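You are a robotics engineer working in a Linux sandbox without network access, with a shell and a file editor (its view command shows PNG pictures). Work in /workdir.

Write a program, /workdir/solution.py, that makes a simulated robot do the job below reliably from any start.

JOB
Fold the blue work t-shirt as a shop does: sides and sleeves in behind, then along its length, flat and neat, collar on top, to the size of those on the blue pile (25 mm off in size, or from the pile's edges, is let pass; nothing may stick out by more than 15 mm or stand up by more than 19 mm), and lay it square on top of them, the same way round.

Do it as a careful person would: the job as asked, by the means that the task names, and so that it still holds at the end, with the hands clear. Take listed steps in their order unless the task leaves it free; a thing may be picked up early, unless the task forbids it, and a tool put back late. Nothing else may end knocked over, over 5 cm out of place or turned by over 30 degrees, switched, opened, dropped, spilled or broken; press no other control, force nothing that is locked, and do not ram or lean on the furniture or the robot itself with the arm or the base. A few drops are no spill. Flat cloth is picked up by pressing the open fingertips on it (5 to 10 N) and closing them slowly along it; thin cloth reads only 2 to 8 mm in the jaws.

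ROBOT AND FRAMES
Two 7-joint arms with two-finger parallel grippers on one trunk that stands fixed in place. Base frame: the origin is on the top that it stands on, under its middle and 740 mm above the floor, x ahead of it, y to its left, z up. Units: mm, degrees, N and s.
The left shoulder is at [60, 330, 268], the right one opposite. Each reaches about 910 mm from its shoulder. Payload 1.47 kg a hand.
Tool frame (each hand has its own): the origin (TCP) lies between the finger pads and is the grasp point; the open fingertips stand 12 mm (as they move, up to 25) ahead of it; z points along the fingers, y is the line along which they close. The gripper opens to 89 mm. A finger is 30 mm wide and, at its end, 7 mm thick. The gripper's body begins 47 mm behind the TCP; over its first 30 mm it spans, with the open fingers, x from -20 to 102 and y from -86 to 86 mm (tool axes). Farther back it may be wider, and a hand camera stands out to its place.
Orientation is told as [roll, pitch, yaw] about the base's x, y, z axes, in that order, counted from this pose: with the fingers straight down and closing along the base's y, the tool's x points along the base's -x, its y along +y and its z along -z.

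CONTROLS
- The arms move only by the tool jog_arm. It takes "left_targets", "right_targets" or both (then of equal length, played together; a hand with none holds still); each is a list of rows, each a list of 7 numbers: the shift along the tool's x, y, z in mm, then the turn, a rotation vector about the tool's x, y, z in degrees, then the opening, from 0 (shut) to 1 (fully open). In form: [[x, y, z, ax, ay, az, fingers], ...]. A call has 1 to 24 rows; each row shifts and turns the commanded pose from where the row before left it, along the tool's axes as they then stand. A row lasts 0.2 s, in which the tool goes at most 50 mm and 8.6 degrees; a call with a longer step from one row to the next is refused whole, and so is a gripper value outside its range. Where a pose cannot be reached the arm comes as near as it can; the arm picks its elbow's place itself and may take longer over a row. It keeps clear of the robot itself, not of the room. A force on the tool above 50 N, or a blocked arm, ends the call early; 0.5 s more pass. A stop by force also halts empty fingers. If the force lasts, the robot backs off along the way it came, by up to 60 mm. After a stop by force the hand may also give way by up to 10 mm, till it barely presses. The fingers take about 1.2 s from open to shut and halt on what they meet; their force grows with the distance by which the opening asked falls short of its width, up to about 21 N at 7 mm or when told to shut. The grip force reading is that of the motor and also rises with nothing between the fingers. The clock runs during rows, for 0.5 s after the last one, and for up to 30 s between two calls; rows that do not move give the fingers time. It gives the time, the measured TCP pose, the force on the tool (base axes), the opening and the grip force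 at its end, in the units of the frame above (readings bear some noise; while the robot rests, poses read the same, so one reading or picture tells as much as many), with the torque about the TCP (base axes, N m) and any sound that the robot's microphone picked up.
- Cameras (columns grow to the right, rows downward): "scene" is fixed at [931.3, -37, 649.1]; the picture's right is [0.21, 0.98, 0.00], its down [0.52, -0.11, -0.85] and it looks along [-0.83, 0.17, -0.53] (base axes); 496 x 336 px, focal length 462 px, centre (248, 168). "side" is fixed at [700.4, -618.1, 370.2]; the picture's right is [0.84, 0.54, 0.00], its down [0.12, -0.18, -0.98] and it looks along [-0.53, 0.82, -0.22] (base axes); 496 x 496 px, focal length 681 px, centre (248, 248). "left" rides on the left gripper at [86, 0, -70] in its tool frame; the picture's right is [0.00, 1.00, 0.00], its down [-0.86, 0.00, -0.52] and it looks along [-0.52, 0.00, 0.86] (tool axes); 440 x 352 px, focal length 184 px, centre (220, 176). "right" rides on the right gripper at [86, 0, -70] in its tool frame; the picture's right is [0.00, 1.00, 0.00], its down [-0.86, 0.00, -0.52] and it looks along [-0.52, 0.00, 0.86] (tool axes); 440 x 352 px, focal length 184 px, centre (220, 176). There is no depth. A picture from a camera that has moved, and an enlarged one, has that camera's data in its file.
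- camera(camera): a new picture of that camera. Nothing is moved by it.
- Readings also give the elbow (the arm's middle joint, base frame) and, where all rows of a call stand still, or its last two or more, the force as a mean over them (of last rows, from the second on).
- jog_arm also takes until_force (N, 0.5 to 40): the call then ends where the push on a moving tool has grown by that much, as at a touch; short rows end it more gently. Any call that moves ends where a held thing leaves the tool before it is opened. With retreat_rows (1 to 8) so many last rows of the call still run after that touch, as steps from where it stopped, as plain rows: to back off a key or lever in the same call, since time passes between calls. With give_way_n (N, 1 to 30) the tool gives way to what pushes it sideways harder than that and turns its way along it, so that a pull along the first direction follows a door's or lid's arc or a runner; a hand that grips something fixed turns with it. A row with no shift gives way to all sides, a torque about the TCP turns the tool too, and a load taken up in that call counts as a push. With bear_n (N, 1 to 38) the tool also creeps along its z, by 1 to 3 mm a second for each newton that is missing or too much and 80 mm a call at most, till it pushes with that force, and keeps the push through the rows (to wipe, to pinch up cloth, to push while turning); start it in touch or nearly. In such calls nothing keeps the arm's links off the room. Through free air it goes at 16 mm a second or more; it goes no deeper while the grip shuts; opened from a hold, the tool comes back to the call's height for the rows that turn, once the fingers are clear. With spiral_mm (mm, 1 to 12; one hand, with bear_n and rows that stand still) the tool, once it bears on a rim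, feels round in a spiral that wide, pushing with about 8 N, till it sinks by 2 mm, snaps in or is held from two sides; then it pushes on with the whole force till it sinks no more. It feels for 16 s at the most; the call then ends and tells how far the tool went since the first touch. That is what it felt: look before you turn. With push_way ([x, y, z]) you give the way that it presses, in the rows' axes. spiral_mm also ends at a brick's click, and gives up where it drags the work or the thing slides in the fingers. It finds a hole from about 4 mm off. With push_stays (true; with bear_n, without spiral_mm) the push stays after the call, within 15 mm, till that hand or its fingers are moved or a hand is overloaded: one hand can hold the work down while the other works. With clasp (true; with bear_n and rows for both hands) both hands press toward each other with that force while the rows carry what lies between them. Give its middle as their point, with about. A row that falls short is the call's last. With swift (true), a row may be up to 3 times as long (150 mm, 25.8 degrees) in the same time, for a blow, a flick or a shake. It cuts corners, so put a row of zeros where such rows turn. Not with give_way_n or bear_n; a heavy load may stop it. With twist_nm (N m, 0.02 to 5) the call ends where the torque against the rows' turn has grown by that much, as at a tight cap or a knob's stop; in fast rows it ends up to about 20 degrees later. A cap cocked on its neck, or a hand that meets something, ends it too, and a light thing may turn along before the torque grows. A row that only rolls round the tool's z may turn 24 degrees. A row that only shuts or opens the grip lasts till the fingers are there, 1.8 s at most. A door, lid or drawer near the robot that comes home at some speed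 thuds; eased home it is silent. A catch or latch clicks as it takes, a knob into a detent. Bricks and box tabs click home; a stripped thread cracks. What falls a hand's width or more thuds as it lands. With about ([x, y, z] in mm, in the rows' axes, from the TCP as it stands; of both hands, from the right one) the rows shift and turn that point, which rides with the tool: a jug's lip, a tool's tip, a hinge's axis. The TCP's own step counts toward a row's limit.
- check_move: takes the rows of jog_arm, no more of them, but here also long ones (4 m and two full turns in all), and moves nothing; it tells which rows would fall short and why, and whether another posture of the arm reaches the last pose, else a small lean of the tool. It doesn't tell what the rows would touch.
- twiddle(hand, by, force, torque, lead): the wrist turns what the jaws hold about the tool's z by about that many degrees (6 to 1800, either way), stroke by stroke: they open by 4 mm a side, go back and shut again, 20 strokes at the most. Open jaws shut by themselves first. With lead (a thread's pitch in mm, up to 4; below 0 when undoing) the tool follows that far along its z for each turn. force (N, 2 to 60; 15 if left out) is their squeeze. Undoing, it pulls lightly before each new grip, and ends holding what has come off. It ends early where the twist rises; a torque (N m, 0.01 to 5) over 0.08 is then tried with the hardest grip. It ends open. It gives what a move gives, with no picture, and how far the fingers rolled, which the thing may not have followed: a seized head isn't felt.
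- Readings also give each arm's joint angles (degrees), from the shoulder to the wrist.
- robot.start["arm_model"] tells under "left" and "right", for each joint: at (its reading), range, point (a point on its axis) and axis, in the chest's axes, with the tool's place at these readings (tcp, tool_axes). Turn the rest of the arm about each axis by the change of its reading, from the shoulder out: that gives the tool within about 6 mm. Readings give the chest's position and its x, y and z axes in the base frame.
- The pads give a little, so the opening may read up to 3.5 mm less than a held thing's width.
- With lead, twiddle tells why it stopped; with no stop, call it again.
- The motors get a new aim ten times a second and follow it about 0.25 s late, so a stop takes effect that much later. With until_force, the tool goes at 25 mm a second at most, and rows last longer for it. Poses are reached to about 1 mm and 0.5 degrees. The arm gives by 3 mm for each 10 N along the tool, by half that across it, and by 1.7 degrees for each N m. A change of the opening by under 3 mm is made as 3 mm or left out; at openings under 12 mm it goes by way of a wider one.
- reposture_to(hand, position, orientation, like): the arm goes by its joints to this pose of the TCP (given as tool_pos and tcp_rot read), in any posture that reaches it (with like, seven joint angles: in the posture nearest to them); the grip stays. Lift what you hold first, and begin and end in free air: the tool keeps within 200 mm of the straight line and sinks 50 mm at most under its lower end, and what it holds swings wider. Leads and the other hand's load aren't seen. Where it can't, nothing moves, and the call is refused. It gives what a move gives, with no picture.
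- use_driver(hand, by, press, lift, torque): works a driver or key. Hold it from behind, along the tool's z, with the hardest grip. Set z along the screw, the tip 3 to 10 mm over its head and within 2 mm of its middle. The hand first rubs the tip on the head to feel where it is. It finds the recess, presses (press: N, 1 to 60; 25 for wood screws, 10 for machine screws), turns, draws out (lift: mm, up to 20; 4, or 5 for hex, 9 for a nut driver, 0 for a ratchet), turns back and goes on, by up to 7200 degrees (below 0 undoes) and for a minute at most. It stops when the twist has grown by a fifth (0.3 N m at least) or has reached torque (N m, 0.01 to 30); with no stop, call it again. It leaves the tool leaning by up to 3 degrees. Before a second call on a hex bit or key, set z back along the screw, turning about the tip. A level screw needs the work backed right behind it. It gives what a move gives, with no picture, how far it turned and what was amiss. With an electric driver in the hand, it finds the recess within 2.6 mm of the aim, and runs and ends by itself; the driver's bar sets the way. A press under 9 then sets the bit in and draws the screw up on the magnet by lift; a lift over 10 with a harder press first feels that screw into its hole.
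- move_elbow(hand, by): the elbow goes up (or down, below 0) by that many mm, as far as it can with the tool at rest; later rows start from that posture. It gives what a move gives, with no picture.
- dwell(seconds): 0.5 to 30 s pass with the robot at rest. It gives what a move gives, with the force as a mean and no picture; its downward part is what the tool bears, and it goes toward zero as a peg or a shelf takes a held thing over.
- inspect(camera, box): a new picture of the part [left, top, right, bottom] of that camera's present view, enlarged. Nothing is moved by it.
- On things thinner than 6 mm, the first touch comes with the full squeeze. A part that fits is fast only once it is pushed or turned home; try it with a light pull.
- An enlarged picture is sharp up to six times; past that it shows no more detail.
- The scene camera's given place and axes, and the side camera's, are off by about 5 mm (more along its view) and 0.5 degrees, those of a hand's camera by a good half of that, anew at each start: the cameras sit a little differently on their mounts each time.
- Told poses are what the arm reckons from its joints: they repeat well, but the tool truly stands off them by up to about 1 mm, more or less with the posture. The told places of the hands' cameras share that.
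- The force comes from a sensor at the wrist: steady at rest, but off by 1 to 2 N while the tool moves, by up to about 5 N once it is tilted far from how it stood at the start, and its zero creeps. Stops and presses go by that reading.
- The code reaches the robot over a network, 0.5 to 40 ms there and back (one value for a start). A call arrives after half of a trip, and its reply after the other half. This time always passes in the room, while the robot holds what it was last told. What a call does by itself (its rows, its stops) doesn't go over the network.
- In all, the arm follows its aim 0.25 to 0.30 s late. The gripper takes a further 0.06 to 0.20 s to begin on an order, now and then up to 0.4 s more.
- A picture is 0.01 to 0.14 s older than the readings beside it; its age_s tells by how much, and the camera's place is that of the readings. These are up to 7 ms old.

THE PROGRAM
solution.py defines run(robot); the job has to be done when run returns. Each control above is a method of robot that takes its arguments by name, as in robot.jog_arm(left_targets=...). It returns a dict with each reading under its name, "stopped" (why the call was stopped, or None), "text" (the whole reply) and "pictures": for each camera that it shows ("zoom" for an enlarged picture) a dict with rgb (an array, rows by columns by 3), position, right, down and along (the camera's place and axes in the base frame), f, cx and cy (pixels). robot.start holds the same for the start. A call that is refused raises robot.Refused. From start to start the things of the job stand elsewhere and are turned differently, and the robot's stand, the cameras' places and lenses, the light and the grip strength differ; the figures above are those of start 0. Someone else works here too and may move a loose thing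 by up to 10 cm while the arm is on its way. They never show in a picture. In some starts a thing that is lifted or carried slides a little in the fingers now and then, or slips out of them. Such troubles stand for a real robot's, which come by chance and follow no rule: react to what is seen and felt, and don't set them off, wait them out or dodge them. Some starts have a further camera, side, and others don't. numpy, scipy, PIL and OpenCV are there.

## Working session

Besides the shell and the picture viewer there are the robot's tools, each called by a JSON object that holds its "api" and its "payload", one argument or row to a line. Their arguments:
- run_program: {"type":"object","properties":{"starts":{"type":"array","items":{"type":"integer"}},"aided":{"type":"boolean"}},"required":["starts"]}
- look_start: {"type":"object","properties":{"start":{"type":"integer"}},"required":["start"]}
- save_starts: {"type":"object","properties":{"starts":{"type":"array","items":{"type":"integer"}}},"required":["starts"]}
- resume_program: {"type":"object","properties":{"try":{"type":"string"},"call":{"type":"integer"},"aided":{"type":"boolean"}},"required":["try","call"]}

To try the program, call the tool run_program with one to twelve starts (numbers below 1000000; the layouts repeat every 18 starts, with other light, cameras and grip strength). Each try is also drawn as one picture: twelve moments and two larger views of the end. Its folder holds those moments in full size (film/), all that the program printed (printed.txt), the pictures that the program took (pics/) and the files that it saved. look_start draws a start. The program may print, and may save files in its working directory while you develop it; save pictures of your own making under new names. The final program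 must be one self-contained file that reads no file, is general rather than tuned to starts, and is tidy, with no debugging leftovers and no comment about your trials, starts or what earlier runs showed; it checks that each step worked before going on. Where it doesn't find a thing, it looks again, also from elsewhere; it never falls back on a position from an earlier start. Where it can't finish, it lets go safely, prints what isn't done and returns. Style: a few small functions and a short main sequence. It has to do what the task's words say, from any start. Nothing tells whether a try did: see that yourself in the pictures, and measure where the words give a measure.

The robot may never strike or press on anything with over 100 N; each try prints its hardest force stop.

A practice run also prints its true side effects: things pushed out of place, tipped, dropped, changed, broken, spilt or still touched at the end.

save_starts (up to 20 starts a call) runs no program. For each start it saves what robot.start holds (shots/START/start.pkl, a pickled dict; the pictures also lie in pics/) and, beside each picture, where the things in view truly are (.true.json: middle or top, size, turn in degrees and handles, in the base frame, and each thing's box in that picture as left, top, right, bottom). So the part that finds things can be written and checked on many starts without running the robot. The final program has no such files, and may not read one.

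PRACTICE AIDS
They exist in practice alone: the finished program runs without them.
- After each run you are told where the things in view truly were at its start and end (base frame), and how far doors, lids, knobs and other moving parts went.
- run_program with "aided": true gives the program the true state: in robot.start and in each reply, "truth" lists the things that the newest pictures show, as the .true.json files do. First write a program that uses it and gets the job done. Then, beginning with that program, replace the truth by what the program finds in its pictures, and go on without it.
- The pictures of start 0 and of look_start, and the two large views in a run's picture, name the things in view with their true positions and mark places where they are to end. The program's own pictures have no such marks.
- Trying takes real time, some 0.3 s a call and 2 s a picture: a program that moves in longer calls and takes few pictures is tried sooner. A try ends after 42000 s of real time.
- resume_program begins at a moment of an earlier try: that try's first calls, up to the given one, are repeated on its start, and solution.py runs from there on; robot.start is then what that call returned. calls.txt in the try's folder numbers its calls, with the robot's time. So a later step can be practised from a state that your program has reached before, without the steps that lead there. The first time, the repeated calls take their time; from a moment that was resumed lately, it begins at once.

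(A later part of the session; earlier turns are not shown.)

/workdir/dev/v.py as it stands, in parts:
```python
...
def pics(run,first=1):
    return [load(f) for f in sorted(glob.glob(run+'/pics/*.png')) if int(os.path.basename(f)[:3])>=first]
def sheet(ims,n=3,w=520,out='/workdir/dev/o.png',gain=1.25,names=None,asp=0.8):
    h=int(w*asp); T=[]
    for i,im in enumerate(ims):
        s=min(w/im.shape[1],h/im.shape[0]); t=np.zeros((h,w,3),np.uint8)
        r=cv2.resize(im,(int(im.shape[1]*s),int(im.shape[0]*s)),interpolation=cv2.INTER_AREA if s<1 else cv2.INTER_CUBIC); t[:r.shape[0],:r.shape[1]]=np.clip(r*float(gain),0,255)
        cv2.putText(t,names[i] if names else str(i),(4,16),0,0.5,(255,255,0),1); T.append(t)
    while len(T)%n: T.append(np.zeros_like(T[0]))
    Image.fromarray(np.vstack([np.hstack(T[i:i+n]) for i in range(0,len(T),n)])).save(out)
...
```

```bash
cd /workdir; cat dev/src/exp1.py; cat dev/src/var.py; cat dev/keys.py | head -40; cat dev/v.py; cat dev/lib.py
```

```text
# ---------------------------------------------------------------- experiment
import time as _time
LOG=[]
def UV(p): return (BENCH.T@np.array([*p[:3]] if len(p)>2 else [*p,0],float))
def heapmap(t):
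    ref=np.array([[306,-102],[327,81],[339,0],[133,-120],[102,93],[444,310]],float)
    cur=np.array([c[:2] for c in t['own_corners']]+[t['neck'][:2],t['corners'][0][:2]])
    A=ref-ref.mean(0); B=cur-cur.mean(0)
    th=np.arctan2((A[:,0]*B[:,1]-A[:,1]*B[:,0]).sum(),(A*B).sum())
    M=np.array([[np.cos(th),-np.sin(th)],[np.sin(th),np.cos(th)]])
    return (lambda p:UV(M@(np.array(p,float)-ref.mean(0))+cur.mean(0))[:2]),np.degrees(th)
def work(rep):
    w=[x for x in rep.get('truth') or [] if 'work' in x['name']]
    return w[0] if w else None
def top(rep):
    w=[x for x in rep.get('truth') or [] if 'folded' in x['name'] and x['centre'][2]>20]
    return w[0] if w else None
class Dev(Arms):
    tag=''
    def __init__(s,robot): super().__init__(robot); s.t0=_time.time(); s.n=0; s.work=work(robot.start); s.top=top(robot.start); s.real=type(robot).__name__!='Fake'; s.fresh=True
    def mark(s,t):
        s.tag=t
        if not s.real: s.robot.tag=t
    def call(s,control,**kw):
        try: r=super().call(control,**kw)
        except s.robot.Refused as e:
            s.log('REFUSED',control,str(e)[:300]); raise
        s.n+=1
        if work(r): s.work=work(r)
        if top(r): s.top=top(r)
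        if control in('camera','inspect'):
            w=work(r)
            s.log('   pic',kw['camera'],*( [[UV(c).round().astype(int).tolist() for c in w['own_corners']+[w['neck']]],'top',w['top_z'],'open',w['lies_open']] if w else []))
        else:
            l=s.state
            s.log(f"{s.n} {s.tag} t{l['time']} r{_time.time()-s.t0:.0f}",*[f"|{h[0]} {s.tips(h).round().astype(int).tolist()} F{UV(l[h+'_wrist_force']).round(1).tolist()} w{l[h+'_gripper_width']} q{np.round(l[h+'_joint angles']).astype(int).tolist()}" for h in HANDS], r.get('stopped') or '')
        return r
    def reposture(s,h,pose,swivel=0):
        try: super().reposture(h,pose,swivel)
        except s.robot.Refused: s.move(**{h:[(*pose[:2],None)]})
    def log(s,*a):
        if s.real:
            with open('log.txt','a') as f: print(*a,file=f)
DRY=False
def Z(z,place): return max(z,85) if DRY and 0<place[0]<600 and -340<place[1]<80 else z
def pinch(a,spots,above=70,height=6):
    """spots: hand -> (place, axes)"""
    a.move(**{h:[tips_at(p,max(above,Z(height,p)+20),R,JAWS),tips_at(p,Z(height,p),R,JAWS)] for h,(p,R) in spots.items()})
    rows={h:[[0,0,0,0,0,0,g] for g in (JAWS,JAWS*2/3,JAWS/3,0)] for h in spots}
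    a.rows(rows,**({} if DRY else {'bear_n':7}))
def release(a,hands,up=70,opening=.3,out=(0,0)):
    a.move(**{h:[(None,None,opening)] for h in hands})
    a.move(**{h:[(a.pose(h)[0]-35*a.pose(h)[1][:,2],None,None),(a.pose(h)[0]-35*a.pose(h)[1][:,2]+[*out,up],None,None)] for h in hands})
def view(place,height,yaw,opening=1.):
    R=facing(yaw,31*unit(yaw))
    return np.array([*place,height])-R@[86,0,-70],R,opening
def pair(right,way,span,height,axes,rise=0):
    left=np.array(right)+span*unit(way)
    return {'left':tips_at(left,Z(height+rise,left),axes[0]),'right':tips_at(right,Z(height,right),axes[1])}
def carry(a,stations,**kw):
    return a.move(**{h:[s[h] for s in stations] for h in HANDS},**kw)
def stepA(a,V):
    M,th=heapmap(a.work); a.mark('A')
    tip=M(np.array([138,-125])+22*np.array([.93,.37])+24*np.array([-.37,.93])); hem=M([308,-75])
    a.reposture('left',view((790,-90),450,-29)); a.picture('left')
    a.reposture('right',view((280,-170),520,10)); a.picture('right')
    a.mark('A tip')
    a.reposture('right',tips_at((80,-450),275,facing(0)))
    a.reposture('left',tips_at(tip+[20,0],150,facing(-10+th)),V['sw0'])
    pinch(a,{'left':(tip,facing(-10+th))})
    a.mark('A hem')
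    a.move(left=[tips_at(tip+[20,20],100,facing(-25+th)),tips_at((tip[0]+200,min(tip[1]+40,-110)),200,facing(-75,(0,10)))],right=[(None,None,None),tips_at((80,-350),175,facing(55+th),JAWS)])
    a.picture('right')
    pinch(a,{'right':(hem,facing(55+th))})
    a.mark('A out')
    S=V['span']
    ax=lambda lean,yl=-66,yr=0,inw=0:(facing(yl,(0,-lean)),facing(yr,(-inw,-lean)))
    carry(a,[{'left':tips_at((400,-240),355,facing(-77,(0,-15))),'right':tips_at((80,-320),275,facing(15,(0,-15)))},pair((40,-455),0,S-110,430,ax(35,-70,-20))])
    a.reposture('left',pair((40,-455),0,S,430,ax(35,-66,-20))['left'],V['sw1'])
    a.picture('scene'); a.mark('A in')
    carry(a,[pair((25,-405),3,S,175,ax(15,-62,-25,10)),pair((0,-280),11,S,65,ax(0,-52,0,12)),pair((-30,-170),16,S,35,ax(0,-35,10,12)),
             pair((-72,-64),18,S-10,12,(facing(-15,(-14,0)),facing(0,(-5,0))))])
    a.picture('scene')
def stepB(a,V):
    a.mark('B right')
    release(a,['right'])
    a.reposture('right',view((200,-200),430,10)); a.picture('right')
    w=a.work; c=UV(w['own_corners'][0])[:2]; neck=UV(w['neck'])[:2]
    if DRY or not a.real: c=np.array([-82.,-42]); neck=c+641*unit(7)-232*unit(97)
    ang=heading(neck-c)+np.degrees(np.arctan2(232,641)); e,n=unit(ang),unit(ang+90); a.log('axis',ang,np.linalg.norm(neck-c))
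    pr=c+20*e-V['hemflap']*n
    a.reposture('right',tips_at(pr+[15,0],100,facing(ang,-8*e)))
    pinch(a,{'right':(pr,facing(ang,-6*e))},above=50)
    a.picture('right'); a.mark('B left')
    release(a,['left'],up=30,out=(50,-20))
    a.reposture('left',view((630,-120),430,-40)); a.picture('left'); a.picture('scene')
    if a.real and not DRY: neck=UV(a.work['neck'])[:2]
    pl=neck-28*e+138*n
    a.reposture('left',tips_at(pl,110,facing(ang)),V['sw2'])
    pinch(a,{'left':(pl,facing(ang))},above=90)
    a.picture('left'); a.mark('B fold')
    span=np.linalg.norm(pl-pr); T=V['tension']; H=V['lift']; L=V['lean']
    e,n=unit(15),unit(105); end=np.array([-78.,-62]); ax=lambda l,yr=15,i=10,il=0:(facing(15,-l*n-il*e),facing(yr,-i*e))
    carry(a,[pair(pr+[25,-25],ang+1,span+T/2,60,(facing(ang),facing(ang,-10*e))),pair((5,-295),14,span+T,H,ax(0))])
    a.picture('scene'); a.picture('side')
    carry(a,[pair((-25,-215),15,span+T,150,ax(0)),pair(end-45*n+[4,0],15,span+T,25,ax(L,10,7,6)),pair(end,15,span,5,ax(L,8,5,8))])
    a.picture('scene')
    release(a,HANDS,up=30)
    return end,span
def survey(a):
    a.reposture('left',view((650,-60),430,-33)); a.reposture('right',view((190,-200),430,10)); a.picture('left'); a.picture('right'); a.picture('scene')
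def stepC(a,V,end,span):
    a.mark('C look'); e,n=unit(15),unit(105)
    survey(a)
    pr=end-262*n; pl=end+span*e-(272-V['lean']*.3)*n; way=heading(pl-pr)
    a.mark('C pinch')
    a.reposture('right',tips_at(pr+[15,0],100,facing(15,-10*e)))
    a.reposture('left',tips_at(pl,110,facing(15)),V['sw3'])
    pinch(a,{'left':(pl,facing(15)),'right':(pr,facing(15,-7*e))},above=90)
    a.picture('left'); a.picture('right'); a.mark('C fold')
    T=V['tension']; H=V['lift']; L=V['lean']; ax=lambda l:(facing(15,l*n),facing(15,l*n-10*e))
    carry(a,[pair(pr+50*n+[8,0],way,span+T/2,60,ax(0)),pair(pr+V['back']*n,way,span+T,H,ax(0))])
    a.picture('scene'); a.picture('side')
    carry(a,[pair(pr+40*n+[5,0],way,span+T,25,ax(L)),pair(pr+[3,0],way,span,5,ax(L))])
    a.picture('scene')
    release(a,HANDS,up=30)
    return pr,span,way
def reach(point,height):
    d=point-BASE['right']; lim=np.interp(height,[50,150,250,410],[898,912,920,912])
    return point-max(0,np.linalg.norm(d)-lim)*unit(heading(d))
def stepD(a,V,pr2,span,way):
    a.mark('D look'); e,n=unit(way),unit(way+90)
    survey(a)
    t=a.top; pc=UV(t['centre'])[:2]; rot=t['yaw']-45
    mid=pr2+(span+28+24-352)*e
    spin=V['spin']
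    pl=mid+14*n; pr=mid+250*n; S=236
    a.mark('D pinch')
    a.reposture('right',tips_at(pr+[-20,0],110,facing(-75+spin)),V['swr'])
    a.reposture('left',tips_at(pl+[100,0],110,facing(-75)),V['swl'])
    pinch(a,{'left':(pl,facing(-75)),'right':(pr,facing(-75+spin))},above=90)
    a.picture('left'); a.picture('right'); a.mark('D lift')
    def st(r,way,z,tl,tr,S=S+V['dten'],tow=None):
        r=np.array(r,float); l=r+S*unit(way)
        return {'left':tips_at(l,z,facing(way,tl*unit(way))),'right':tips_at(r,z,facing(way+spin,tr*unit(way if tow is None else tow)))}
    x,y=unit(rot),unit(rot+90)
    fin=pc-S/2*x-(174-8)*y
    def over(d,z,tl,tr):
        r=reach(fin+d*y,z); b=heading(r-BASE['right'])
        return st(r,rot,z,tl,tr,tow=b)
    carry(a,[st(pr+[10,-20],-72,110,0,0),st(pr+[60,-90],-55,260,5,5,tow=0),st((340,-110),-25,410,10,25,tow=0)])
    a.picture('scene'); a.picture('side'); a.mark('D over')
    carry(a,[st((480,-20),-8,420,15,50,tow=15),over(350,415,25,80)])
    a.picture('scene'); a.picture('side'); a.picture('right'); a.mark('D drape')
    carry(a,[over(290,355,25,77),over(190,245,25,70),over(95,140,28,64),over(25,65,32,58),over(0,50,35,57)],step=V['dstep'])
    a.picture('scene'); a.picture('left'); a.picture('right'); a.mark('D off')
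    release(a,HANDS)
    a.move(left=[view(pc,430,-30)],right=[tips_at((400,-330),200,facing(spin,(40,0)),.5)]); a.picture('left'); a.picture('side'); a.picture('scene')
V0=dict(sw0=20,sw1=0,sw2=0,sw3=0,span=535,tension=18,lift=245,lean=20,back=225,spin=0,dten=8,dstep=48,hemflap=94,swl=0,swr=0)
VAR={}
def run(robot):
    a=Dev(robot); key=tuple(int(c) for c in a.work['centre'][:2]); V={**V0,**VAR.get(key,{})}; a.log(key,V)
    stepA(a,V); end,span=stepB(a,V); stepD(a,V,*stepC(a,V,end,span))
DRY=False; V0.update(sw1=30,sw2=25,sw3=25)
VAR={KEY[1]:dict(lean=0,tension=10),KEY[2]:{},KEY[3]:dict(tension=25,spin=90),KEY[5]:dict(lean=0,tension=25,spin=90,dstep=25),
 KEY[7]:dict(tension=10,spin=90,dstep=25),KEY[8]:dict(lean=0,dstep=25,back=200),KEY[9]:dict(spin=90,lift=270),KEY[11]:dict(lean=0,spin=90,back=250,lift=270),
 KEY[13]:dict(tension=30),KEY[14]:dict(dstep=25,back=200),KEY[15]:dict(lean=0,tension=5,spin=90)}
KEY={0: (260, -3), 1: (319, 78), 2: (302, 102), 3: (309, 124), 4: (275, 92), 5: (304, 94), 6: (298, 120), 7: (322, 77), 8: (328, 87), 9: (365, 66), 10: (283, 124), 11: (316, 99), 12: (285, 129), 13: (286, 141), 14: (322, 87), 15: (320, 94), 16: (278, 27), 17: (314, 119)}
import sys,glob,json,os; sys.path.insert(0,'/workdir/dev')
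from lib import *
def runs(): return sorted(glob.glob('/workdir/runs/*'),key=lambda s:int(s.split('/')[-1].split('_')[0]))
def last(): return runs()[-1]
def rd(n): return [r for r in runs() if int(r.split('/')[-1].split('_')[0])==int(n)][0]
def load(f):
    d={k:(np.array(v) if isinstance(v,list) else v) for k,v in json.load(open(f[:-4]+'.json')).items()}
    d['rgb']=np.array(Image.open(f).convert('RGB')); d['name']=os.path.basename(f)[:-4]; return d
def pics(run,first=1):
    return [load(f) for f in sorted(glob.glob(run+'/pics/*.png')) if int(os.path.basename(f)[:3])>=first]
def sheet(ims,n=3,w=520,out='/workdir/dev/o.png',gain=1.25,names=None,asp=0.8):
    h=int(w*asp); T=[]
    for i,im in enumerate(ims):
        s=min(w/im.shape[1],h/im.shape[0]); t=np.zeros((h,w,3),np.uint8)
        r=cv2.resize(im,(int(im.shape[1]*s),int(im.shape[0]*s)),interpolation=cv2.INTER_AREA if s<1 else cv2.INTER_CUBIC); t[:r.shape[0],:r.shape[1]]=np.clip(r*float(gain),0,255)
        cv2.putText(t,names[i] if names else str(i),(4,16),0,0.5,(255,255,0),1); T.append(t)
    while len(T)%n: T.append(np.zeros_like(T[0]))
    Image.fromarray(np.vstack([np.hstack(T[i:i+n]) for i in range(0,len(T),n)])).save(out)
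if __name__=='__main__':
    n=int(sys.argv[1]) if len(sys.argv)>1 else 3; w=int(sys.argv[2]) if len(sys.argv)>2 else 440
    p=pics(rd(sys.argv[3]) if len(sys.argv)>3 else last())
    sheet([q['rgb'] for q in p],n,w,names=[q['name'] for q in p])
def finger_mask(shape,opening=0.3):
    m=np.ones(shape[:2],np.uint8)
    m[312:]=0
    return m
def comp(ps,u=(-180,760),v=(-420,200),res=2,z=2):
    U,V=np.meshgrid(np.arange(u[0],u[1],res),np.arange(v[1],v[0],-res)); P=np.stack([(U-V)*S2,(U+V)*S2,np.full(U.shape,z)],-1)
    out=np.zeros(U.shape+(3,),np.uint8); best=np.full(U.shape,-1e9)
    for p in ps:
        uv=np.nan_to_num(project(p,P),nan=-99).astype(np.float32)-.5
        im=cv2.remap(p['rgb'],uv[...,0],uv[...,1],cv2.INTER_CUBIC); f=im.astype(float)
        ok=(uv[...,0]>0)&(uv[...,0]<p['rgb'].shape[1]-1)&(uv[...,1]>0)&(uv[...,1]<p['rgb'].shape[0]*.88)
        blue=(f[...,2]-f[...,0])/(f.sum(-1)+30)>.1
        sc=np.where(ok,-np.linalg.norm(P-p['position'],axis=-1)-600*((uv[...,1]>200)&(np.abs(uv[...,0]-220)<150)&~blue),-1e8)
        k=sc>best; out[k]=im[k]; best[k]=sc[k]
    return out
def stage(run,S,pick,n=3,w=600,u=(-180,760),v=(-420,200),z=2,gain=1.2):
    ims=[]
    for s in S:
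        P=pics(f'/workdir/runs/{run:03d}_start{s}'); L=[p for p in P if 'left' in p['name']]; R=[p for p in P if 'right' in p['name']]
        res=(u[1]-u[0])/w
        try: ims.append(grid_uv(comp(pick(L,R,P),u,v,res,z),u,v,res,200))
        except IndexError: ims.append(np.zeros((10,10,3),np.uint8))
    sheet(ims,n,w,names=[str(s) for s in S],asp=(v[1]-v[0])/(u[1]-u[0]),gain=gain)
import numpy as np, cv2, pickle
from scipy.spatial.transform import Rotation as Rot
from PIL import Image
DOWN=np.diag([-1.,1.,-1.])
HANDS=('left','right')
def ori(roll=0,pitch=0,yaw=0):
    return Rot.from_euler('xyz',[roll,pitch,yaw],degrees=True).as_matrix()@DOWN
def rpy(R):
    return Rot.from_matrix(R@DOWN).as_euler('xyz',degrees=True)
class Arms:
    def __init__(s,robot):
        s.r=robot; s.last=robot.start; s.grip={h:min(1,robot.start[h+'_gripper_width']/88.9) for h in HANDS}
        s.n=0
    def pose(s,h):
        return np.array(s.last[h+'_tool_pos'],float), ori(*s.last[h+'_tcp_rot'])
    def take(s,rep):
        s.n+=1
        if 'left_tool_pos' in rep: s.last=rep
        if rep.get('stopped'): print('STOP',rep['stopped'])
        return rep
    def path(s,left=None,right=None,step=45,turn=8,**kw):
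        """left/right: lists of (p,R,grip) of equal length"""
        ways={h:w for h,w in (('left',left),('right',right)) if w}
        cur={h:(*s.pose(h),s.grip[h]) for h in ways}
        rows={h:[] for h in ways}
        for i in range(len(next(iter(ways.values())))):
            n=1; seg={}
            for h,w in ways.items():
                p0,R0,g0=cur[h]; p,R,g=w[i]
                p=p0 if p is None else np.array(p,float); R=R0 if R is None else R; g=g0 if g is None else g
                rv=Rot.from_matrix(R0.T@R).as_rotvec(degrees=True)
                n=max(n,int(np.ceil(np.linalg.norm(p-p0)/step)),int(np.ceil(np.linalg.norm(rv)/turn)))
                seg[h]=(p0,R0,g0,p,R,g,rv)
            for h,(p0,R0,g0,p,R,g,rv) in seg.items():
                for k in range(n):
                    Rk=R0@Rot.from_rotvec(rv*k/n,degrees=True).as_matrix()
                    rows[h].append([*(Rk.T@(p-p0)/n),*(rv/n),g0+(g-g0)*(k+1)/n])
                cur[h]=(p,R,g)
        N=len(next(iter(rows.values())))
        for a in range(0,N,24):
            rep=s.take(s.r.jog_arm(**{h+'_targets':[[float(x) for x in r] for r in rows[h][a:a+24]] for h in rows},**kw))
            for h in rows: s.grip[h]=rows[h][a:a+24][-1][6]
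            if rep.get('stopped'): break
        return rep
    def go(s,left=None,right=None,**kw):
        return s.path([left] if left else None,[right] if right else None,**kw)
    def pic(s,cam):
        rep=s.take(s.r.camera(camera=cam)); return rep['pictures'][cam]
    def show(s,tag=''):
        l=s.last
        print(tag,'n',s.n,'t',l['time'],*[f"\n   {h}: {l[h+'_tool_pos']} {l[h+'_tcp_rot']} F{l[h+'_wrist_force']} w{l[h+'_gripper_width']} g{l[h+'_grasp_force']} q{l[h+'_joint angles']}" for h in HANDS])
def project(pic,P):
    d=np.asarray(P,float)-pic['position']
    z=d@pic['along']
    z=np.where(z<1,np.nan,z)
    return np.stack([pic['cx']+pic['f']*(d@pic['right'])/z,pic['cy']+pic['f']*(d@pic['down'])/z],-1)
def backproject(pic,uv,z=0):
    uv=np.asarray(uv,float)
    d=pic['along']+((uv[...,:1]-pic['cx'])*pic['right']+(uv[...,1:]-pic['cy'])*pic['down'])/pic['f']
    return pic['position']+d*((z-pic['position'][2])/d[...,2:])
def ortho(pic,z=0,x=(-500,1000),y=(-600,1100),res=2):
    """rows: x decreasing (ahead is up), cols: y decreasing (left is left)"""
    X,Y=np.meshgrid(np.arange(x[1],x[0],-res),np.arange(y[1],y[0],-res),indexing='ij')
    uv=np.nan_to_num(project(pic,np.stack([X,Y,np.full(X.shape,z)],-1)),nan=-99).astype(np.float32)-0.5
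    return cv2.remap(pic['rgb'],uv[...,0],uv[...,1],cv2.INTER_CUBIC)
def grid(im,x=(-500,1000),y=(-600,1100),res=2,step=100):
    im=im.copy()
    for v in range(int(np.ceil(x[0]/step))*step,x[1],step):
        r=int((x[1]-v)/res); im[r:r+1,::4]=(255,255,0); cv2.putText(im,str(v),(2,r-2),0,0.4,(255,255,0),1)
    for v in range(int(np.ceil(y[0]/step))*step,y[1],step):
        c=int((y[1]-v)/res); im[::4,c:c+1]=(255,255,0); cv2.putText(im,str(v),(c+2,12),0,0.4,(255,255,0),1)
    return im
class Kin:
    def __init__(s,start,h):
        m=start['arm_model'][h]; c=np.array(start['chest position'])
        s.q0=np.array(m['at']); s.lim=np.array(m['range']); s.pt=np.array(m['point'])+c; s.ax=np.array(m['axis']); s.ax/=np.linalg.norm(s.ax,axis=1)[:,None]
        s.tcp=np.array(m['tcp'])+c; s.R=np.array(m['tool_axes']).T
    def fk(s,q):
        R=np.eye(3); t=np.zeros(3); P=[];A=[]
        for i in range(7):
            P.append(R@s.pt[i]+t); A.append(R@s.ax[i])
            Ri=cv2.Rodrigues(s.ax[i]*np.radians(q[i]-s.q0[i]))[0]
            t=R@(s.pt[i]-Ri@s.pt[i])+t; R=R@Ri
        return R@s.tcp+t,R@s.R,np.array(P),np.array(A)
    def ik(s,p,R,q,it=60,margin=4):
        q=np.array(q,float)
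        for k in range(it):
            pc,Rc,P,A=s.fk(q)
            e=np.r_[(p-pc)/250,cv2.Rodrigues(R@Rc.T)[0].ravel()]
            if np.linalg.norm(e)<2e-3: return q,True
            J=np.vstack([np.cross(A,pc-P).T/250,A.T])
            free=np.ones(7)
            for _ in range(2):
                Jw=J*free
                d=np.degrees(Jw.T@np.linalg.solve(Jw@Jw.T+2e-3*np.eye(6),e))
                free=free*~(((q+d<s.lim[:,0]+margin)&(d<0))|((q+d>s.lim[:,1]-margin)&(d>0)))
            d*=min(1,20/max(1e-9,np.abs(d).max()))
            q=np.clip(q+d,s.lim[:,0]+margin,s.lim[:,1]-margin)
        return q,False
SH={'left':np.array([60.,330,268]),'right':np.array([60.,-330,268])}
def azim(h,p): d=np.array(p)-SH[h]; return np.degrees(np.arctan2(d[1],d[0]))
def aim(az,tilt=0,spin=0):
    return ori(0,tilt,az+180)@Rot.from_euler('z',spin,degrees=True).as_matrix()
def repost(a,h,p,R,like=None):
    k=Kin(a.r.start,h)
    if like is None:
        az=azim(h,p); like=[az*(-1 if h=='left' else 1),0,0,90,0,90,0]
    q,ok=k.ik(np.array(p,float),R,like,200)
    rep=a.take(a.r.reposture_to(hand=h,position=[float(x) for x in p],orientation=[float(x) for x in rpy(R)],like=[float(x) for x in q]))
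    return rep
def zoom(a,cam,box):
    return a.take(a.r.inspect(camera=cam,box=[int(b) for b in box]))['pictures']['zoom']
def truth(a):
    for t in a.last.get('truth',[]) or []:
        if 'work' in t['name']: return t
def rows(a,h,rs,**kw):
    rep=a.take(a.r.jog_arm(**{h+'_targets':[[float(x) for x in r] for r in rs]},**kw)); a.grip[h]=rs[-1][6]; return rep
def pinch(a,h,xy,R,op=0.5,z=45,f=7,verbose=False):
    a.go(**{h:([xy[0],xy[1],110],R,op)})
    a.go(**{h:([xy[0],xy[1],z],R,op)})
    rows(a,h,[[0,0,0,0,0,0,op]]*6,bear_n=f)
    if verbose: a.show('pressed'); print(a.last['text'][-600:])
    rows(a,h,[[0,0,0,0,0,0,g] for g in np.linspace(op,0,11)[1:]]+[[0,0,0,0,0,0,0]]*2,bear_n=f)
    if verbose: a.show('closed'); print(a.last['text'][-600:])
def lookat(pos,target,up=(0,0,1)):
    """tool pose whose camera is at pos and looks at target, with picture-up = up"""
    al=np.array(target,float)-pos; al/=np.linalg.norm(al)
    r=np.cross(al,up); r/=np.linalg.norm(r); d=np.cross(al,r)
    C=np.array([[0,1,0],[-0.857,0,-0.516],[-0.516,0,0.857]]).T
    R=np.array([r,d,al]).T@C.T
    R=Rot.from_matrix(R).as_matrix()
    return np.array(pos)-R@[86,0,-70],R
S2=2**-0.5
def W(u,v,z=0): return np.array([(u-v)*S2,(u+v)*S2,z])
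def UV(p): p=np.asarray(p,float); return np.stack([(p[...,0]+p[...,1])*S2,(p[...,1]-p[...,0])*S2],-1)
def hold(az,lean_az=0,lean=0):
    """fingers down, tool x toward azimuth az; then fingers leaned toward lean_az"""
    t=np.radians(lean_az)
    return Rot.from_rotvec(np.array([np.sin(t),-np.cos(t),0])*lean,degrees=True).as_matrix()@ori(0,0,az+180)
def heapmap(t):
    ref=np.array([[306,-102],[327,81],[339,0],[133,-120],[102,93],[444,310]],float)
    cur=np.array([c[:2] for c in t['own_corners']]+[t['neck'][:2],t['corners'][0][:2]])
    A=ref-ref.mean(0); B=cur-cur.mean(0)
    th=np.arctan2((A[:,0]*B[:,1]-A[:,1]*B[:,0]).sum(),(A*B).sum())
    M=np.array([[np.cos(th),-np.sin(th)],[np.sin(th),np.cos(th)]])
    return (lambda p:M@(np.array(p,float)-ref.mean(0))+cur.mean(0)),np.degrees(th)
def pinch(a,h,xy,R,op=0.42,z=33,f=7,above=100):
    a.path(**{h:[([xy[0],xy[1],above],R,op),([xy[0],xy[1],z],R,op)]})
    rows(a,h,[[0,0,0,0,0,0,op]]+[[0,0,0,0,0,0,g] for g in np.linspace(op,0,7)[1:]],bear_n=f)
    print('pinch',h,a.last['time'],a.last[h+'_tool_pos'],a.last[h+'_gripper_width'],a.last[h+'_wrist_force'])
def tr(a,tag=''):
    t=truth(a)
    if t: print(tag,'T uv',[[*np.round(UV(c)).astype(int).tolist(),int(c[2])] for c in t['own_corners']+[t['neck']]],'top',t['top_z'],'open',t['lies_open'])
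def brief(a,tag=''):
    l=a.last
    print(tag,'t',l['time'],*[f"| {h[0]} {np.round(UV(l[h+'_tool_pos'])).astype(int).tolist()} z{l[h+'_tool_pos'][2]:.0f} F{l[h+'_wrist_force']} w{l[h+'_gripper_width']}" for h in HANDS],*[k for k in l if 'reach' in k])
def ortho_uv(pic,z=0,u=(-200,1000),v=(-450,450),res=2):
    U,V=np.meshgrid(np.arange(u[0],u[1],res),np.arange(v[1],v[0],-res))
    uv=np.nan_to_num(project(pic,np.stack([(U-V)*S2,(U+V)*S2,np.full(U.shape,z)],-1)),nan=-99).astype(np.float32)-0.5
    return cv2.remap(pic['rgb'],uv[...,0],uv[...,1],cv2.INTER_CUBIC)
def grid_uv(im,u=(-200,1000),v=(-450,450),res=2,step=100):
    im=im.copy()
    for t in range(int(np.ceil(v[0]/step))*step,v[1],step):
        r=int((v[1]-t)/res); im[r:r+1,::4]=(255,255,0); cv2.putText(im,str(t),(2,r-2),0,0.4,(255,255,0),1)
    for t in range(int(np.ceil(u[0]/step))*step,u[1],step):
        c=int((t-u[0])/res); im[::4,c:c+1]=(255,255,0); cv2.putText(im,str(t),(c+2,12),0,0.4,(255,255,0),1)
    return im
def chk(a,h,way):
    p0,R0=a.pose(h); rs=[]
    for p,R,g in way:
        rs.append([float(x) for x in (*(R0.T@(p-p0)),*Rot.from_matrix(R0.T@R).as_rotvec(degrees=True),g)]); p0,R0=p,R
    return a.r.check_move(**{h+'_targets':rs})
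def pinch(a,h,xy,R,op=0.40,z=31,f=7,above=100,n=3):
    a.path(**{h:[([xy[0],xy[1],above],R,op),([xy[0],xy[1],z],R,op)]}); t=a.last['time']
    rows(a,h,[[0,0,0,0,0,0,op]]+[[0,0,0,0,0,0,g] for g in np.linspace(op,0,n+1)[1:]],bear_n=f)
    print('pinch',h,round(a.last['time']-t,1),'s z',a.last[h+'_tool_pos'][2],'w',a.last[h+'_gripper_width'])
def work(rep): return [x for x in rep['truth'] if 'work' in x['name']][0]
```

View /workdir/start0/pics/000_scene.png

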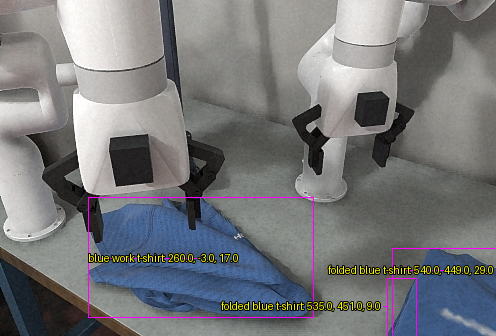

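```bash
cd /workdir; cat runs/011_start2/log.txt | cut -c1-260; ls runs/011_start2 runs/011_start2/pics runs/011_start2/film
```

```text
(302, 102) {'sw0': 20, 'sw1': 30, 'sw2': 25, 'sw3': 25, 'span': 535, 'tension': 18, 'lift': 245, 'lean': 20, 'back': 225, 'spin': 0, 'dten': 8, 'dstep': 48, 'hemflap': 94, 'swl': 0, 'swr': 0}
1 A t3.2 r3 |l [768, -78, 324] F[0.3, -0.1, -1.4] w88.7 q[-18, -9, 1, 119, 0, 38, -1] |r [321, -334, 306] F[0.1, 0.2, -0.2] w88.7 q[27, 7, 13, 92, -2, 81, -140] 
   pic left [[144, -288, 2], [288, -174, 6], [240, -240, 1], [9, -179, 3], [138, -6, 6]] top 65.0 open 0.29
3 A t6.9 r6 |l [768, -78, 325] F[-0.1, -0.4, -1.0] w88.7 q[-18, -9, 1, 119, 0, 39, -1] |r [256, -174, 394] F[-1.6, 0.8, -0.9] w88.7 q[59, -29, 0, 126, -3, 52, 5] 
   pic right [[144, -288, 2], [288, -174, 6], [240, -240, 1], [9, -179, 3], [138, -6, 6]] top 65.0 open 0.29
5 A tip t8.7 r8 |l [768, -78, 325] F[0.4, -0.4, -0.9] w88.7 q[-18, -9, 1, 119, 0, 39, -1] |r [80, -450, 274] F[0.2, 0.4, -0.3] w88.7 q[12, -31, 0, 134, 0, 77, -33] 
6 A tip t11.6 r10 |l [59, -172, 150] F[0.1, -0.0, 0.2] w88.7 q[53, -6, 22, 132, 3, 53, 109] |r [81, -450, 275] F[0.1, 0.4, -0.5] w88.7 q[12, -31, 0, 134, 0, 77, -33] 
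7 A tip t13.1 r23 |l [39, -172, 6] F[0.1, -0.1, 0.2] w35.5 q[56, 16, 22, 136, -11, 30, 121] |r [81, -450, 275] F[-0.1, 0.2, -0.6] w88.7 q[12, -31, 0, 133, 0, 77, -33] 
8 A tip t20.7 r261 |l [38, -175, 3] F[0.5, -0.5, 5.9] w4.8 q[56, 16, 21, 136, -12, 29, 122] |r [81, -450, 275] F[-0.1, 0.3, -0.6] w88.7 q[12, -31, 0, 133, 0, 77, -33] 
9 A hem t23.3 r347 |l [240, -132, 198] F[-0.1, -0.1, -0.1] w4.4 q[45, -18, 5, 135, 3, 74, 18] |r [79, -351, 175] F[-0.1, 0.8, -0.8] w35.9 q[30, -38, 0, 154, 0, 63, -70] 
   pic right [[145, -289, 4], [288, -174, 6], [240, -240, 1], [233, -107, 204], [137, -6, 6]] top 212.0 open 0.24
11 A hem t25.1 r402 |l [239, -133, 198] F[0.1, -0.2, -0.2] w4.4 q[45, -18, 5, 135, 3, 74, 19] |r [166, -270, 7] F[0.1, 0.1, -0.4] w35.9 q[35, 3, 11, 152, -2, 24, -53] 
12 A hem t32.0 r633 |l [239, -133, 197] F[0.1, -0.2, -0.2] w4.4 q[45, -18, 5, 135, 3, 74, 19] |r [168, -271, 3] F[0.8, 0.1, 6.7] w4.4 q[35, 4, 11, 153, -2, 23, -52] 
13 A out t35.8 r742 |l [464, -454, 431] F[0.9, 0.1, -2.0] w4.0 q[36, 13, -13, 78, 18, 57, -6] |r [42, -455, 426] F[0.7, -0.0, 0.6] w3.6 q[10, -48, 15, 128, -21, 85, -5] 
14 A out t37.5 r779 |l [575, -454, 430] F[0.0, 0.1, -2.3] w4.0 q[-4, 27, 29, 60, 2, 64, -3] |r [42, -455, 426] F[1.3, -0.0, 0.7] w3.6 q[10, -48, 15, 128, -21, 85, -5] 
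   pic scene [[24, -444, 430], [18, -501, -31], [430, -477, -252], [564, -431, 418], [622, -462, 67]] top 436.0 open 0.1
16 A in t42.5 r900 |l [427, 97, 11] F[-0.1, -0.4, 1.4] w4.0 q[-22, -23, 4, 175, 11, 41, 2] |r [-70, -63, 13] F[-0.1, -0.2, -0.4] w3.6 q[65, -22, 47, 170, 38, 34, 30] 
   pic scene [[-89, -64, 24], [-22, -385, -153], [511, -403, -198], [402, 104, 20], [595, -202, 2]] top 28.0 open 0.73
18 B right t44.5 r951 |l [427, 96, 11] F[-0.1, -0.5, 1.0] w4.0 q[-22, -24, 4, 175, 11, 41, 2] |r [-72, -64, 13] F[0.1, 0.1, -0.3] w26.4 q[65, -23, 47, 170, 39, 34, 30] 
19 B right t45.6 r979 |l [427, 96, 11] F[-0.2, -0.2, 1.3] w4.0 q[-22, -24, 4, 175, 11, 41, 2] |r [-68, -63, 117] F[0.4, 0.4, -0.1] w26.4 q[67, -46, 35, 163, 31, 64, 32] 
20 B right t47.1 r1012 |l [427, 96, 11] F[-0.1, -0.4, 1.1] w4.0 q[-22, -24, 4, 175, 11, 41, 2] |r [176, -205, 305] F[-1.6, 0.9, -1.1] w26.4 q[56, -48, 0, 151, 0, 46, 1] 
   pic right [[-86, -57, 14], [-21, -385, -154], [510, -402, -198], [402, 104, 20], [595, -202, 2]] top 28.0 open 0.73
axis 7.879403107239764 696.2018385497125
22 B right t48.5 r1043 |l [427, 96, 11] F[-0.0, -0.4, 1.1] w4.0 q[-22, -24, 4, 175, 11, 41, 2] |r [-39, -147, 100] F[0.2, 0.1, -0.1] w26.4 q[81, -44, 0, 170, 4, 62, 26] 
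23 B right t49.7 r1071 |l [427, 96, 11] F[-0.5, -0.2, 1.3] w4.0 q[-22, -24, 4, 175, 11, 41, 2] |r [-54, -147, 7] F[0.1, 0.2, -0.3] w35.5 q[84, -27, 2, 180, 8, 33, 26] 
24 B right t57.2 r1275 |l [427, 96, 11] F[-0.1, -0.3, 1.1] w4.0 q[-22, -24, 4, 175, 11, 41, 2] |r [-52, -146, 3] F[-0.1, 0.8, 5.6] w4.0 q[84, -27, 2, 180, 9, 31, 26] 
   pic right [[-85, -65, 15], [-32, -381, -138], [506, -404, -197], [402, 104, 20], [594, -202, 2]] top 28.0 open 0.73
26 B left t58.6 r1307 |l [427, 96, 11] F[0.4, 0.1, 0.5] w27.2 q[-22, -24, 3, 175, 11, 41, 2] |r [-52, -146, 3] F[-0.1, 0.8, 5.7] w4.0 q[84, -27, 2, 180, 9, 31, 26] 
27 B left t60.6 r1353 |l [485, 77, 75] F[0.2, 0.2, 0.2] w27.2 q[-24, -23, 2, 160, 8, 55, 3] |r [-52, -146, 3] F[0.0, 0.8, 5.7] w4.0 q[84, -27, 2, 180, 9, 31, 26] 
28 B left t62.6 r1401 |l [611, -104, 304] F[0.2, 0.1, -1.1] w27.2 q[-4, -31, 0, 142, -2, 38, 3] |r [-52, -146, 3] F[-0.1, 0.8, 5.7] w4.0 q[84, -27, 2, 180, 9, 31, 26] 
   pic left [[-85, -65, 15], [-33, -383, -137], [505, -400, -201], [410, 123, 5], [595, -206, 2]] top 25.0 open 0.73
   pic scene [[-85, -65, 15], [-33, -383, -137], [505, -400, -201], [410, 123, 5], [595, -206, 2]] top 25.0 open 0.73
31 B left t65.1 r1454 |l [548, -73, 110] F[0.2, 0.1, 0.2] w27.2 q[-24, -10, 23, 144, 6, 46, 48] |r [-52, -146, 3] F[-0.1, 0.8, 5.6] w4.0 q[84, -27, 2, 180, 9, 31, 26] 
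32 B left t66.3 r1478 |l [547, -72, 6] F[-0.2, -0.1, 0.8] w35.1 q[-25, 7, 23, 148, -6, 26, 56] |r [-52, -146, 3] F[-0.1, 0.8, 5.8] w4.0 q[84, -27, 2, 180, 9, 31, 26] 
33 B left t73.3 r1648 |l [549, -74, 2] F[-0.9, 0.4, 9.0] w4.0 q[-24, 8, 22, 148, -7, 25, 57] |r [-52, -146, 3] F[-0.2, 0.8, 5.8] w4.0 q[84, -27, 2, 180, 9, 31, 26] 
   pic left [[-85, -65, 15], [-32, -381, -138], [512, -400, -195], [425, 115, 3], [593, -195, 2]] top 22.0 open 0.73
35 B fold t75.2 r1691 |l [609, -143, 241] F[-0.9, -0.1, -1.1] w4.0 q[-23, -1, 24, 111, 0, 70, 60] |r [5, -294, 243] F[1.1, -0.0, -0.8] w3.2 q[65, -50, -15, 147, -12, 92, -3] 
   pic scene [[-15, -286, 155], [24, -378, -117], [564, -402, -160], [520, -183, 34], [648, -210, 133]] top 258.0 open 0.37
   pic side [[-16, -286, 155], [25, -377, -117], [564, -402, -160], [519, -181, 34], [649, -211, 133]] top 258.0 open 0.37
38 B fold t77.7 r1752 |l [508, 94, 5] F[0.7, -0.4, 0.1] w4.0 q[-21, -14, -14, 172, 45, 27, -16] |r [-78, -63, 5] F[0.1, -0.7, 4.1] w3.2 q[90, -15, 18, 171, 17, 28, 39] 
   pic scene [[-74, -139, 2], [-4, -390, -49], [547, -387, -28], [474, -100, 1], [572, -22, 2]] top 24.0 open 0.75
40 B fold t79.9 r1813 |l [508, 94, 6] F[-0.7, 0.6, 3.5] w27.2 q[-22, -14, -13, 172, 44, 27, -15] |r [-78, -63, 6] F[-0.2, 0.8, 0.7] w26.0 q[90, -15, 18, 171, 17, 29, 39] 
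41 B fold t81.0 r1841 |l [509, 107, 68] F[1.0, 0.1, -0.6] w26.8 q[-34, -31, -10, 172, 24, 44, 0] |r [-75, -63, 69] F[-0.1, 0.1, 0.0] w26.4 q[90, -31, 16, 168, 16, 48, 39] 
42 C look t83.1 r1884 |l [629, -45, 303] F[0.1, 0.1, -1.0] w26.8 q[-11, -36, 0, 145, -1, 40, 2] |r [-75, -63, 69] F[-0.1, 0.2, 0.0] w26.4 q[90, -31, 16, 168, 16, 48, 39] 
43 C look t84.8 r1915 |l [629, -45, 303] F[-0.1, -0.2, -1.2] w26.8 q[-11, -36, 0, 145, -1, 40, 2] |r [166, -205, 305] F[-1.6, 0.6, -1.1] w26.4 q[56, -50, 0, 152, 0, 47, 1] 
   pic left [[-70, -148, 2], [0, -386, -54], [547, -387, -28], [474, -100, 2], [573, -24, 2]] top 23.0 open 0.75
   pic right [[-70, -148, 2], [0, -386, -54], [547, -387, -28], [474, -100, 2], [573, -24, 2]] top 23.0 open 0.75
   pic scene [[-70, -148, 2], [0, -386, -54], [547, -387, -28], [474, -100, 2], [573, -24, 2]] top 23.0 open 0.75
47 C pinch t86.1 r1946 |l [629, -45, 304] F[0.2, -0.2, -0.8] w26.8 q[-11, -36, 0, 145, -1, 40, 2] |r [4, -315, 100] F[0.4, -0.1, -0.2] w26.4 q[37, -41, 0, 168, -4, 62, -20] 
48 C pinch t89.0 r2011 |l [576, -162, 110] F[-0.4, 0.1, 0.0] w26.8 q[-14, 6, 19, 126, -3, 48, 67] |r [5, -315, 100] F[0.3, -0.1, -0.1] w26.4 q[37, -41, 0, 168, -4, 62, -20] 
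49 C pinch t90.3 r2042 |l [576, -162, 5] F[0.2, -0.1, -0.1] w35.9 q[-16, 20, 20, 130, -13, 32, 74] |r [-11, -315, 6] F[0.4, 0.2, 0.3] w35.1 q[36, -27, 0, 180, -6, 34, -20] 
50 C pinch t97.9 r2270 |l [578, -163, 2] F[0.2, 0.8, 6.5] w3.6 q[-16, 20, 20, 130, -13, 32, 74] |r [-10, -315, 4] F[0.6, -0.5, 4.7] w2.9 q[35, -26, 0, 180, -6, 33, -20] 
   pic left [[-72, -153, 2], [-7, -385, -36], [557, -379, -20], [475, -110, 2], [579, -39, 2]] top 22.0 open 0.74
   pic right [[-72, -153, 2], [-7, -385, -36], [557, -379, -20], [475, -110, 2], [579, -39, 2]] top 22.0 open 0.74
53 C fold t100.3 r2327 |l [535, 61, 240] F[-0.4, -0.2, -0.5] w3.6 q[-27, -38, 7, 144, 4, 74, 37] |r [-69, -98, 243] F[1.3, 0.4, -0.6] w2.9 q[62, -50, 22, 146, 20, 93, 14] 
   pic scene [[-39, -165, 2], [-56, -117, 148], [462, 6, 34], [473, -110, 9], [560, 72, 114]] top 254.0 open 0.27
   pic side [[-39, -165, 2], [-56, -117, 148], [463, 2, 34], [473, -110, 9], [561, 73, 114]] top 254.0 open 0.27
56 C fold t102.7 r2382 |l [578, -162, 5] F[-1.6, 0.6, 1.2] w3.6 q[-14, 34, 24, 107, -22, 63, 83] |r [-8, -316, 5] F[-0.2, 0.8, 0.9] w2.9 q[41, -11, -20, 167, 8, 45, -44] 
   pic scene [[-42, -170, 2], [-29, -221, 7], [460, 8, 6], [472, -120, 1], [585, -35, 2]] top 36.0 open 0.52
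58 C fold t104.1 r2415 |l [579, -162, 7] F[0.0, 0.4, 3.1] w26.8 q[-14, 33, 24, 107, -22, 63, 83] |r [-8, -317, 5] F[-1.1, 0.1, 1.9] w27.2 q[41, -11, -20, 167, 8, 45, -44] 
59 C fold t105.0 r2432 |l [581, -174, 68] F[-0.1, -0.3, 0.3] w26.4 q[-13, 29, 25, 103, -19, 71, 81] |r [1, -326, 67] F[-0.2, 0.1, -0.9] w26.8 q[38, -23, -18, 162, 2, 60, -40] 
60 D look t108.2 r2434 |l [629, -47, 304] F[0.4, 0.1, -1.0] w26.4 q[-10, -36, 0, 145, -1, 40, 2] |r [1, -326, 67] F[-0.4, 0.3, -1.1] w26.8 q[38, -23, -18, 162, 3, 60, -40] 
61 D look t109.7 r2436 |l [629, -47, 304] F[0.4, 0.3, -1.1] w26.4 q[-10, -36, -1, 145, -1, 40, 2] |r [166, -204, 305] F[-2.1, 0.4, -1.2] w26.8 q[56, -51, 1, 153, 0, 47, 2] 
   pic left [[-42, -170, 2], [-29, -218, 2], [462, 6, 6], [471, -120, 1], [586, -33, 2]] top 35.0 open 0.52
   pic right [[-42, -170, 2], [-29, -218, 2], [462, 6, 6], [471, -120, 1], [586, -33, 2]] top 35.0 open 0.52
   pic scene [[-42, -170, 2], [-29, -218, 2], [462, 6, 6], [471, -120, 1], [586, -33, 2]] top 35.0 open 0.52
65 D pinch t112.7 r2440 |l [629, -47, 304] F[0.2, -0.1, -0.9] w26.4 q[-10, -36, -1, 145, -1, 40, 2] |r [203, 4, 110] F[0.0, 0.1, -0.1] w26.8 q[75, 9, 6, 122, -1, 49, 111] 
66 D pinch t114.4 r2441 |l [382, -225, 110] F[0.2, 0.4, 0.2] w26.4 q[28, 0, 3, 134, 0, 47, 1] |r [203, 4, 110] F[-0.3, -0.1, -0.7] w26.8 q[75, 9, 6, 122, -1, 49, 111] 
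67 D pinch t116.0 r2449 |l [282, -224, 6] F[0.3, 0.6, 0.0] w35.5 q[34, 12, 9, 140, -4, 28, 17] |r [223, 5, 6] F[-0.1, -0.5, 0.1] w35.1 q[79, 24, 0, 121, 0, 35, 109] 
68 D pinch t123.1 r2651 |l [283, -226, 2] F[1.4, 0.4, 6.0] w3.6 q[34, 12, 9, 140, -4, 27, 17] |r [225, 6, 5] F[-0.5, -0.8, 7.5] w7.2 q[79, 24, 0, 121, 0, 35, 109] 
   pic left [[-32, -163, 2], [-15, -214, 2], [451, 3, 6], [459, -125, 1], [578, -36, 2]] top 36.0 open 0.5
   pic right [[-32, -163, 2], [-15, -214, 2], [451, 3, 6], [459, -125, 1], [578, -36, 2]] top 36.0 open 0.5
71 D lift t126.2 r2722 |l [561, -214, 406] F[0.5, 0.4, -0.9] w2.5 q[16, -1, -4, 87, -6, 86, 33] |r [339, -110, 405] F[-1.4, 0.7, -1.9] w6.5 q[67, -4, 0, 97, -10, 64, 49] 
   pic scene [[346, -132, 84], [575, -218, 74], [545, -186, 103], [437, -147, 158], [457, -91, 66]] top 421.0 open 0.11
   pic side [[346, -132, 85], [574, -219, 74], [546, -187, 103], [435, -146, 157], [457, -91, 66]] top 422.0 open 0.11
74 D over t128.8 r2778 |l [899, 72, 417] F[0.3, -0.3, -1.2] w2.5 q[-10, 13, -26, 76, 1, 67, 12] |r [655, 64, 419] F[-4.1, 0.4, -1.5] w5.1 q[64, 60, 5, 39, -11, 1, 27] 
   pic scene [[684, 77, 112], [911, 73, 86], [872, 93, 116], [755, 76, 185], [745, 133, 93]] top 441.0 open 0.11
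   pic side [[682, 76, 111], [910, 71, 85], [870, 91, 116], [755, 75, 185], [744, 130, 92]] top 441.0 open 0.11
   pic right [[680, 74, 111], [909, 70, 85], [870, 91, 115], [754, 74, 184], [742, 128, 91]] top 441.0 open 0.11
78 D drape t132.8 r2872 |l [919, -276, 51] F[-0.7, 0.1, -0.6] w2.5 q[12, 63, -28, 64, -4, 33, 54] |r [673, -281, 53] F[-3.3, 3.1, 4.5] w4.8 q[44, 71, -4, 62, -19, -12, 19] 
   pic scene [[674, -4, 46], [913, 4, 42], [897, 7, 59], [754, -52, 50], [761, 58, 41]] top 84.0 open 0.32
   pic left [[674, -4, 46], [913, 4, 42], [897, 7, 59], [754, -52, 50], [761, 58, 41]] top 84.0 open 0.32
   pic right [[674, -4, 46], [913, 4, 42], [897, 7, 59], [754, -52, 50], [761, 58, 41]] top 84.0 open 0.32
82 D off t136.0 r2923 |l [918, -277, 51] F[-0.3, 0.1, 0.1] w26.4 q[12, 63, -28, 63, -4, 33, 54] |r [672, -281, 55] F[-2.6, 0.2, -0.9] w26.8 q[44, 70, -4, 63, -20, -12, 19] 
83 D off t137.3 r2938 |l [898, -278, 150] F[-0.3, 0.0, -0.8] w26.4 q[16, 51, -29, 68, -5, 40, 52] |r [642, -282, 136] F[-2.8, 0.1, -0.7] w26.8 q[45, 53, -4, 80, -21, -11, 20] 
84 D off t139.4 r2939 |l [765, -102, 304] F[0.3, -0.1, -1.2] w88.7 q[12, -7, -25, 120, -6, 36, 5] |r [401, -330, 201] F[-2.2, 0.2, -0.7] w44.1 q[-15, 6, 54, 133, -1, 3, -7] 
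   pic left [[674, -4, 45], [913, 4, 42], [896, 8, 59], [753, -52, 50], [761, 58, 41]] top 85.0 open 0.33
   pic side [[674, -4, 45], [913, 4, 42], [896, 8, 59], [753, -52, 50], [761, 58, 41]] top 85.0 open 0.33
   pic scene [[674, -4, 45], [913, 4, 42], [896, 8, 59], [753, -52, 50], [761, 58, 41]] top 85.0 open 0.33
runs/011_start2:
calls.txt
film
film.png
log.txt
pics
printed.txt
solution.py

runs/011_start2/film:
00_0s.png
01_21s.png
02_37s.png
03_48s.png
04_63s.png
05_75s.png
06_85s.png
07_98s.png
08_108s.png
09_123s.png
10_129s.png
11_139s.png

runs/011_start2/pics:
000_left.json
000_left.png
000_right.json
000_right.png
000_scene.json
000_scene.png
000_side.json
000_side.png
002_left.json
002_left.png
005_right.json
005_right.png
013_right.json
013_right.png
020_scene.json
020_scene.png
022_scene.json
022_scene.png
026_right.json
026_right.png
032_right.json
032_right.png
037_left.json
037_left.png
038_scene.json
038_scene.png
043_left.json
043_left.png
045_scene.json
045_scene.png
046_side.json
046_side.png
048_scene.json
048_scene.png
054_left.json
054_left.png
055_right.json
055_right.png
056_scene.json
056_scene.png
063_left.json
063_left.png
064_right.json
064_right.png
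066_scene.json
066_scene.png
067_side.json
067_side.png
069_scene.json
069_scene.png
075_left.json
075_left.png
076_right.json
076_right.png
077_scene.json
077_scene.png
084_left.json
084_left.png
085_right.json
085_right.png
087_scene.json
087_scene.png
088_side.json
088_side.png
090_scene.json
090_scene.png
091_side.json
091_side.png
092_right.json
092_right.png
094_scene.json
094_scene.png
095_left.json
095_left.png
096_right.json
096_right.png
100_left.json
100_left.png
101_side.json
101_side.png
102_scene.json
102_scene.png
```

```bash
cd /workdir/dev; python3 -c "
from v import *
P=pics('/workdir/runs/011_start2',75)
sheet([q['rgb'] for q in P],4,480,names=[q['name'] for q in P])
"
```

```text
(no output)
```

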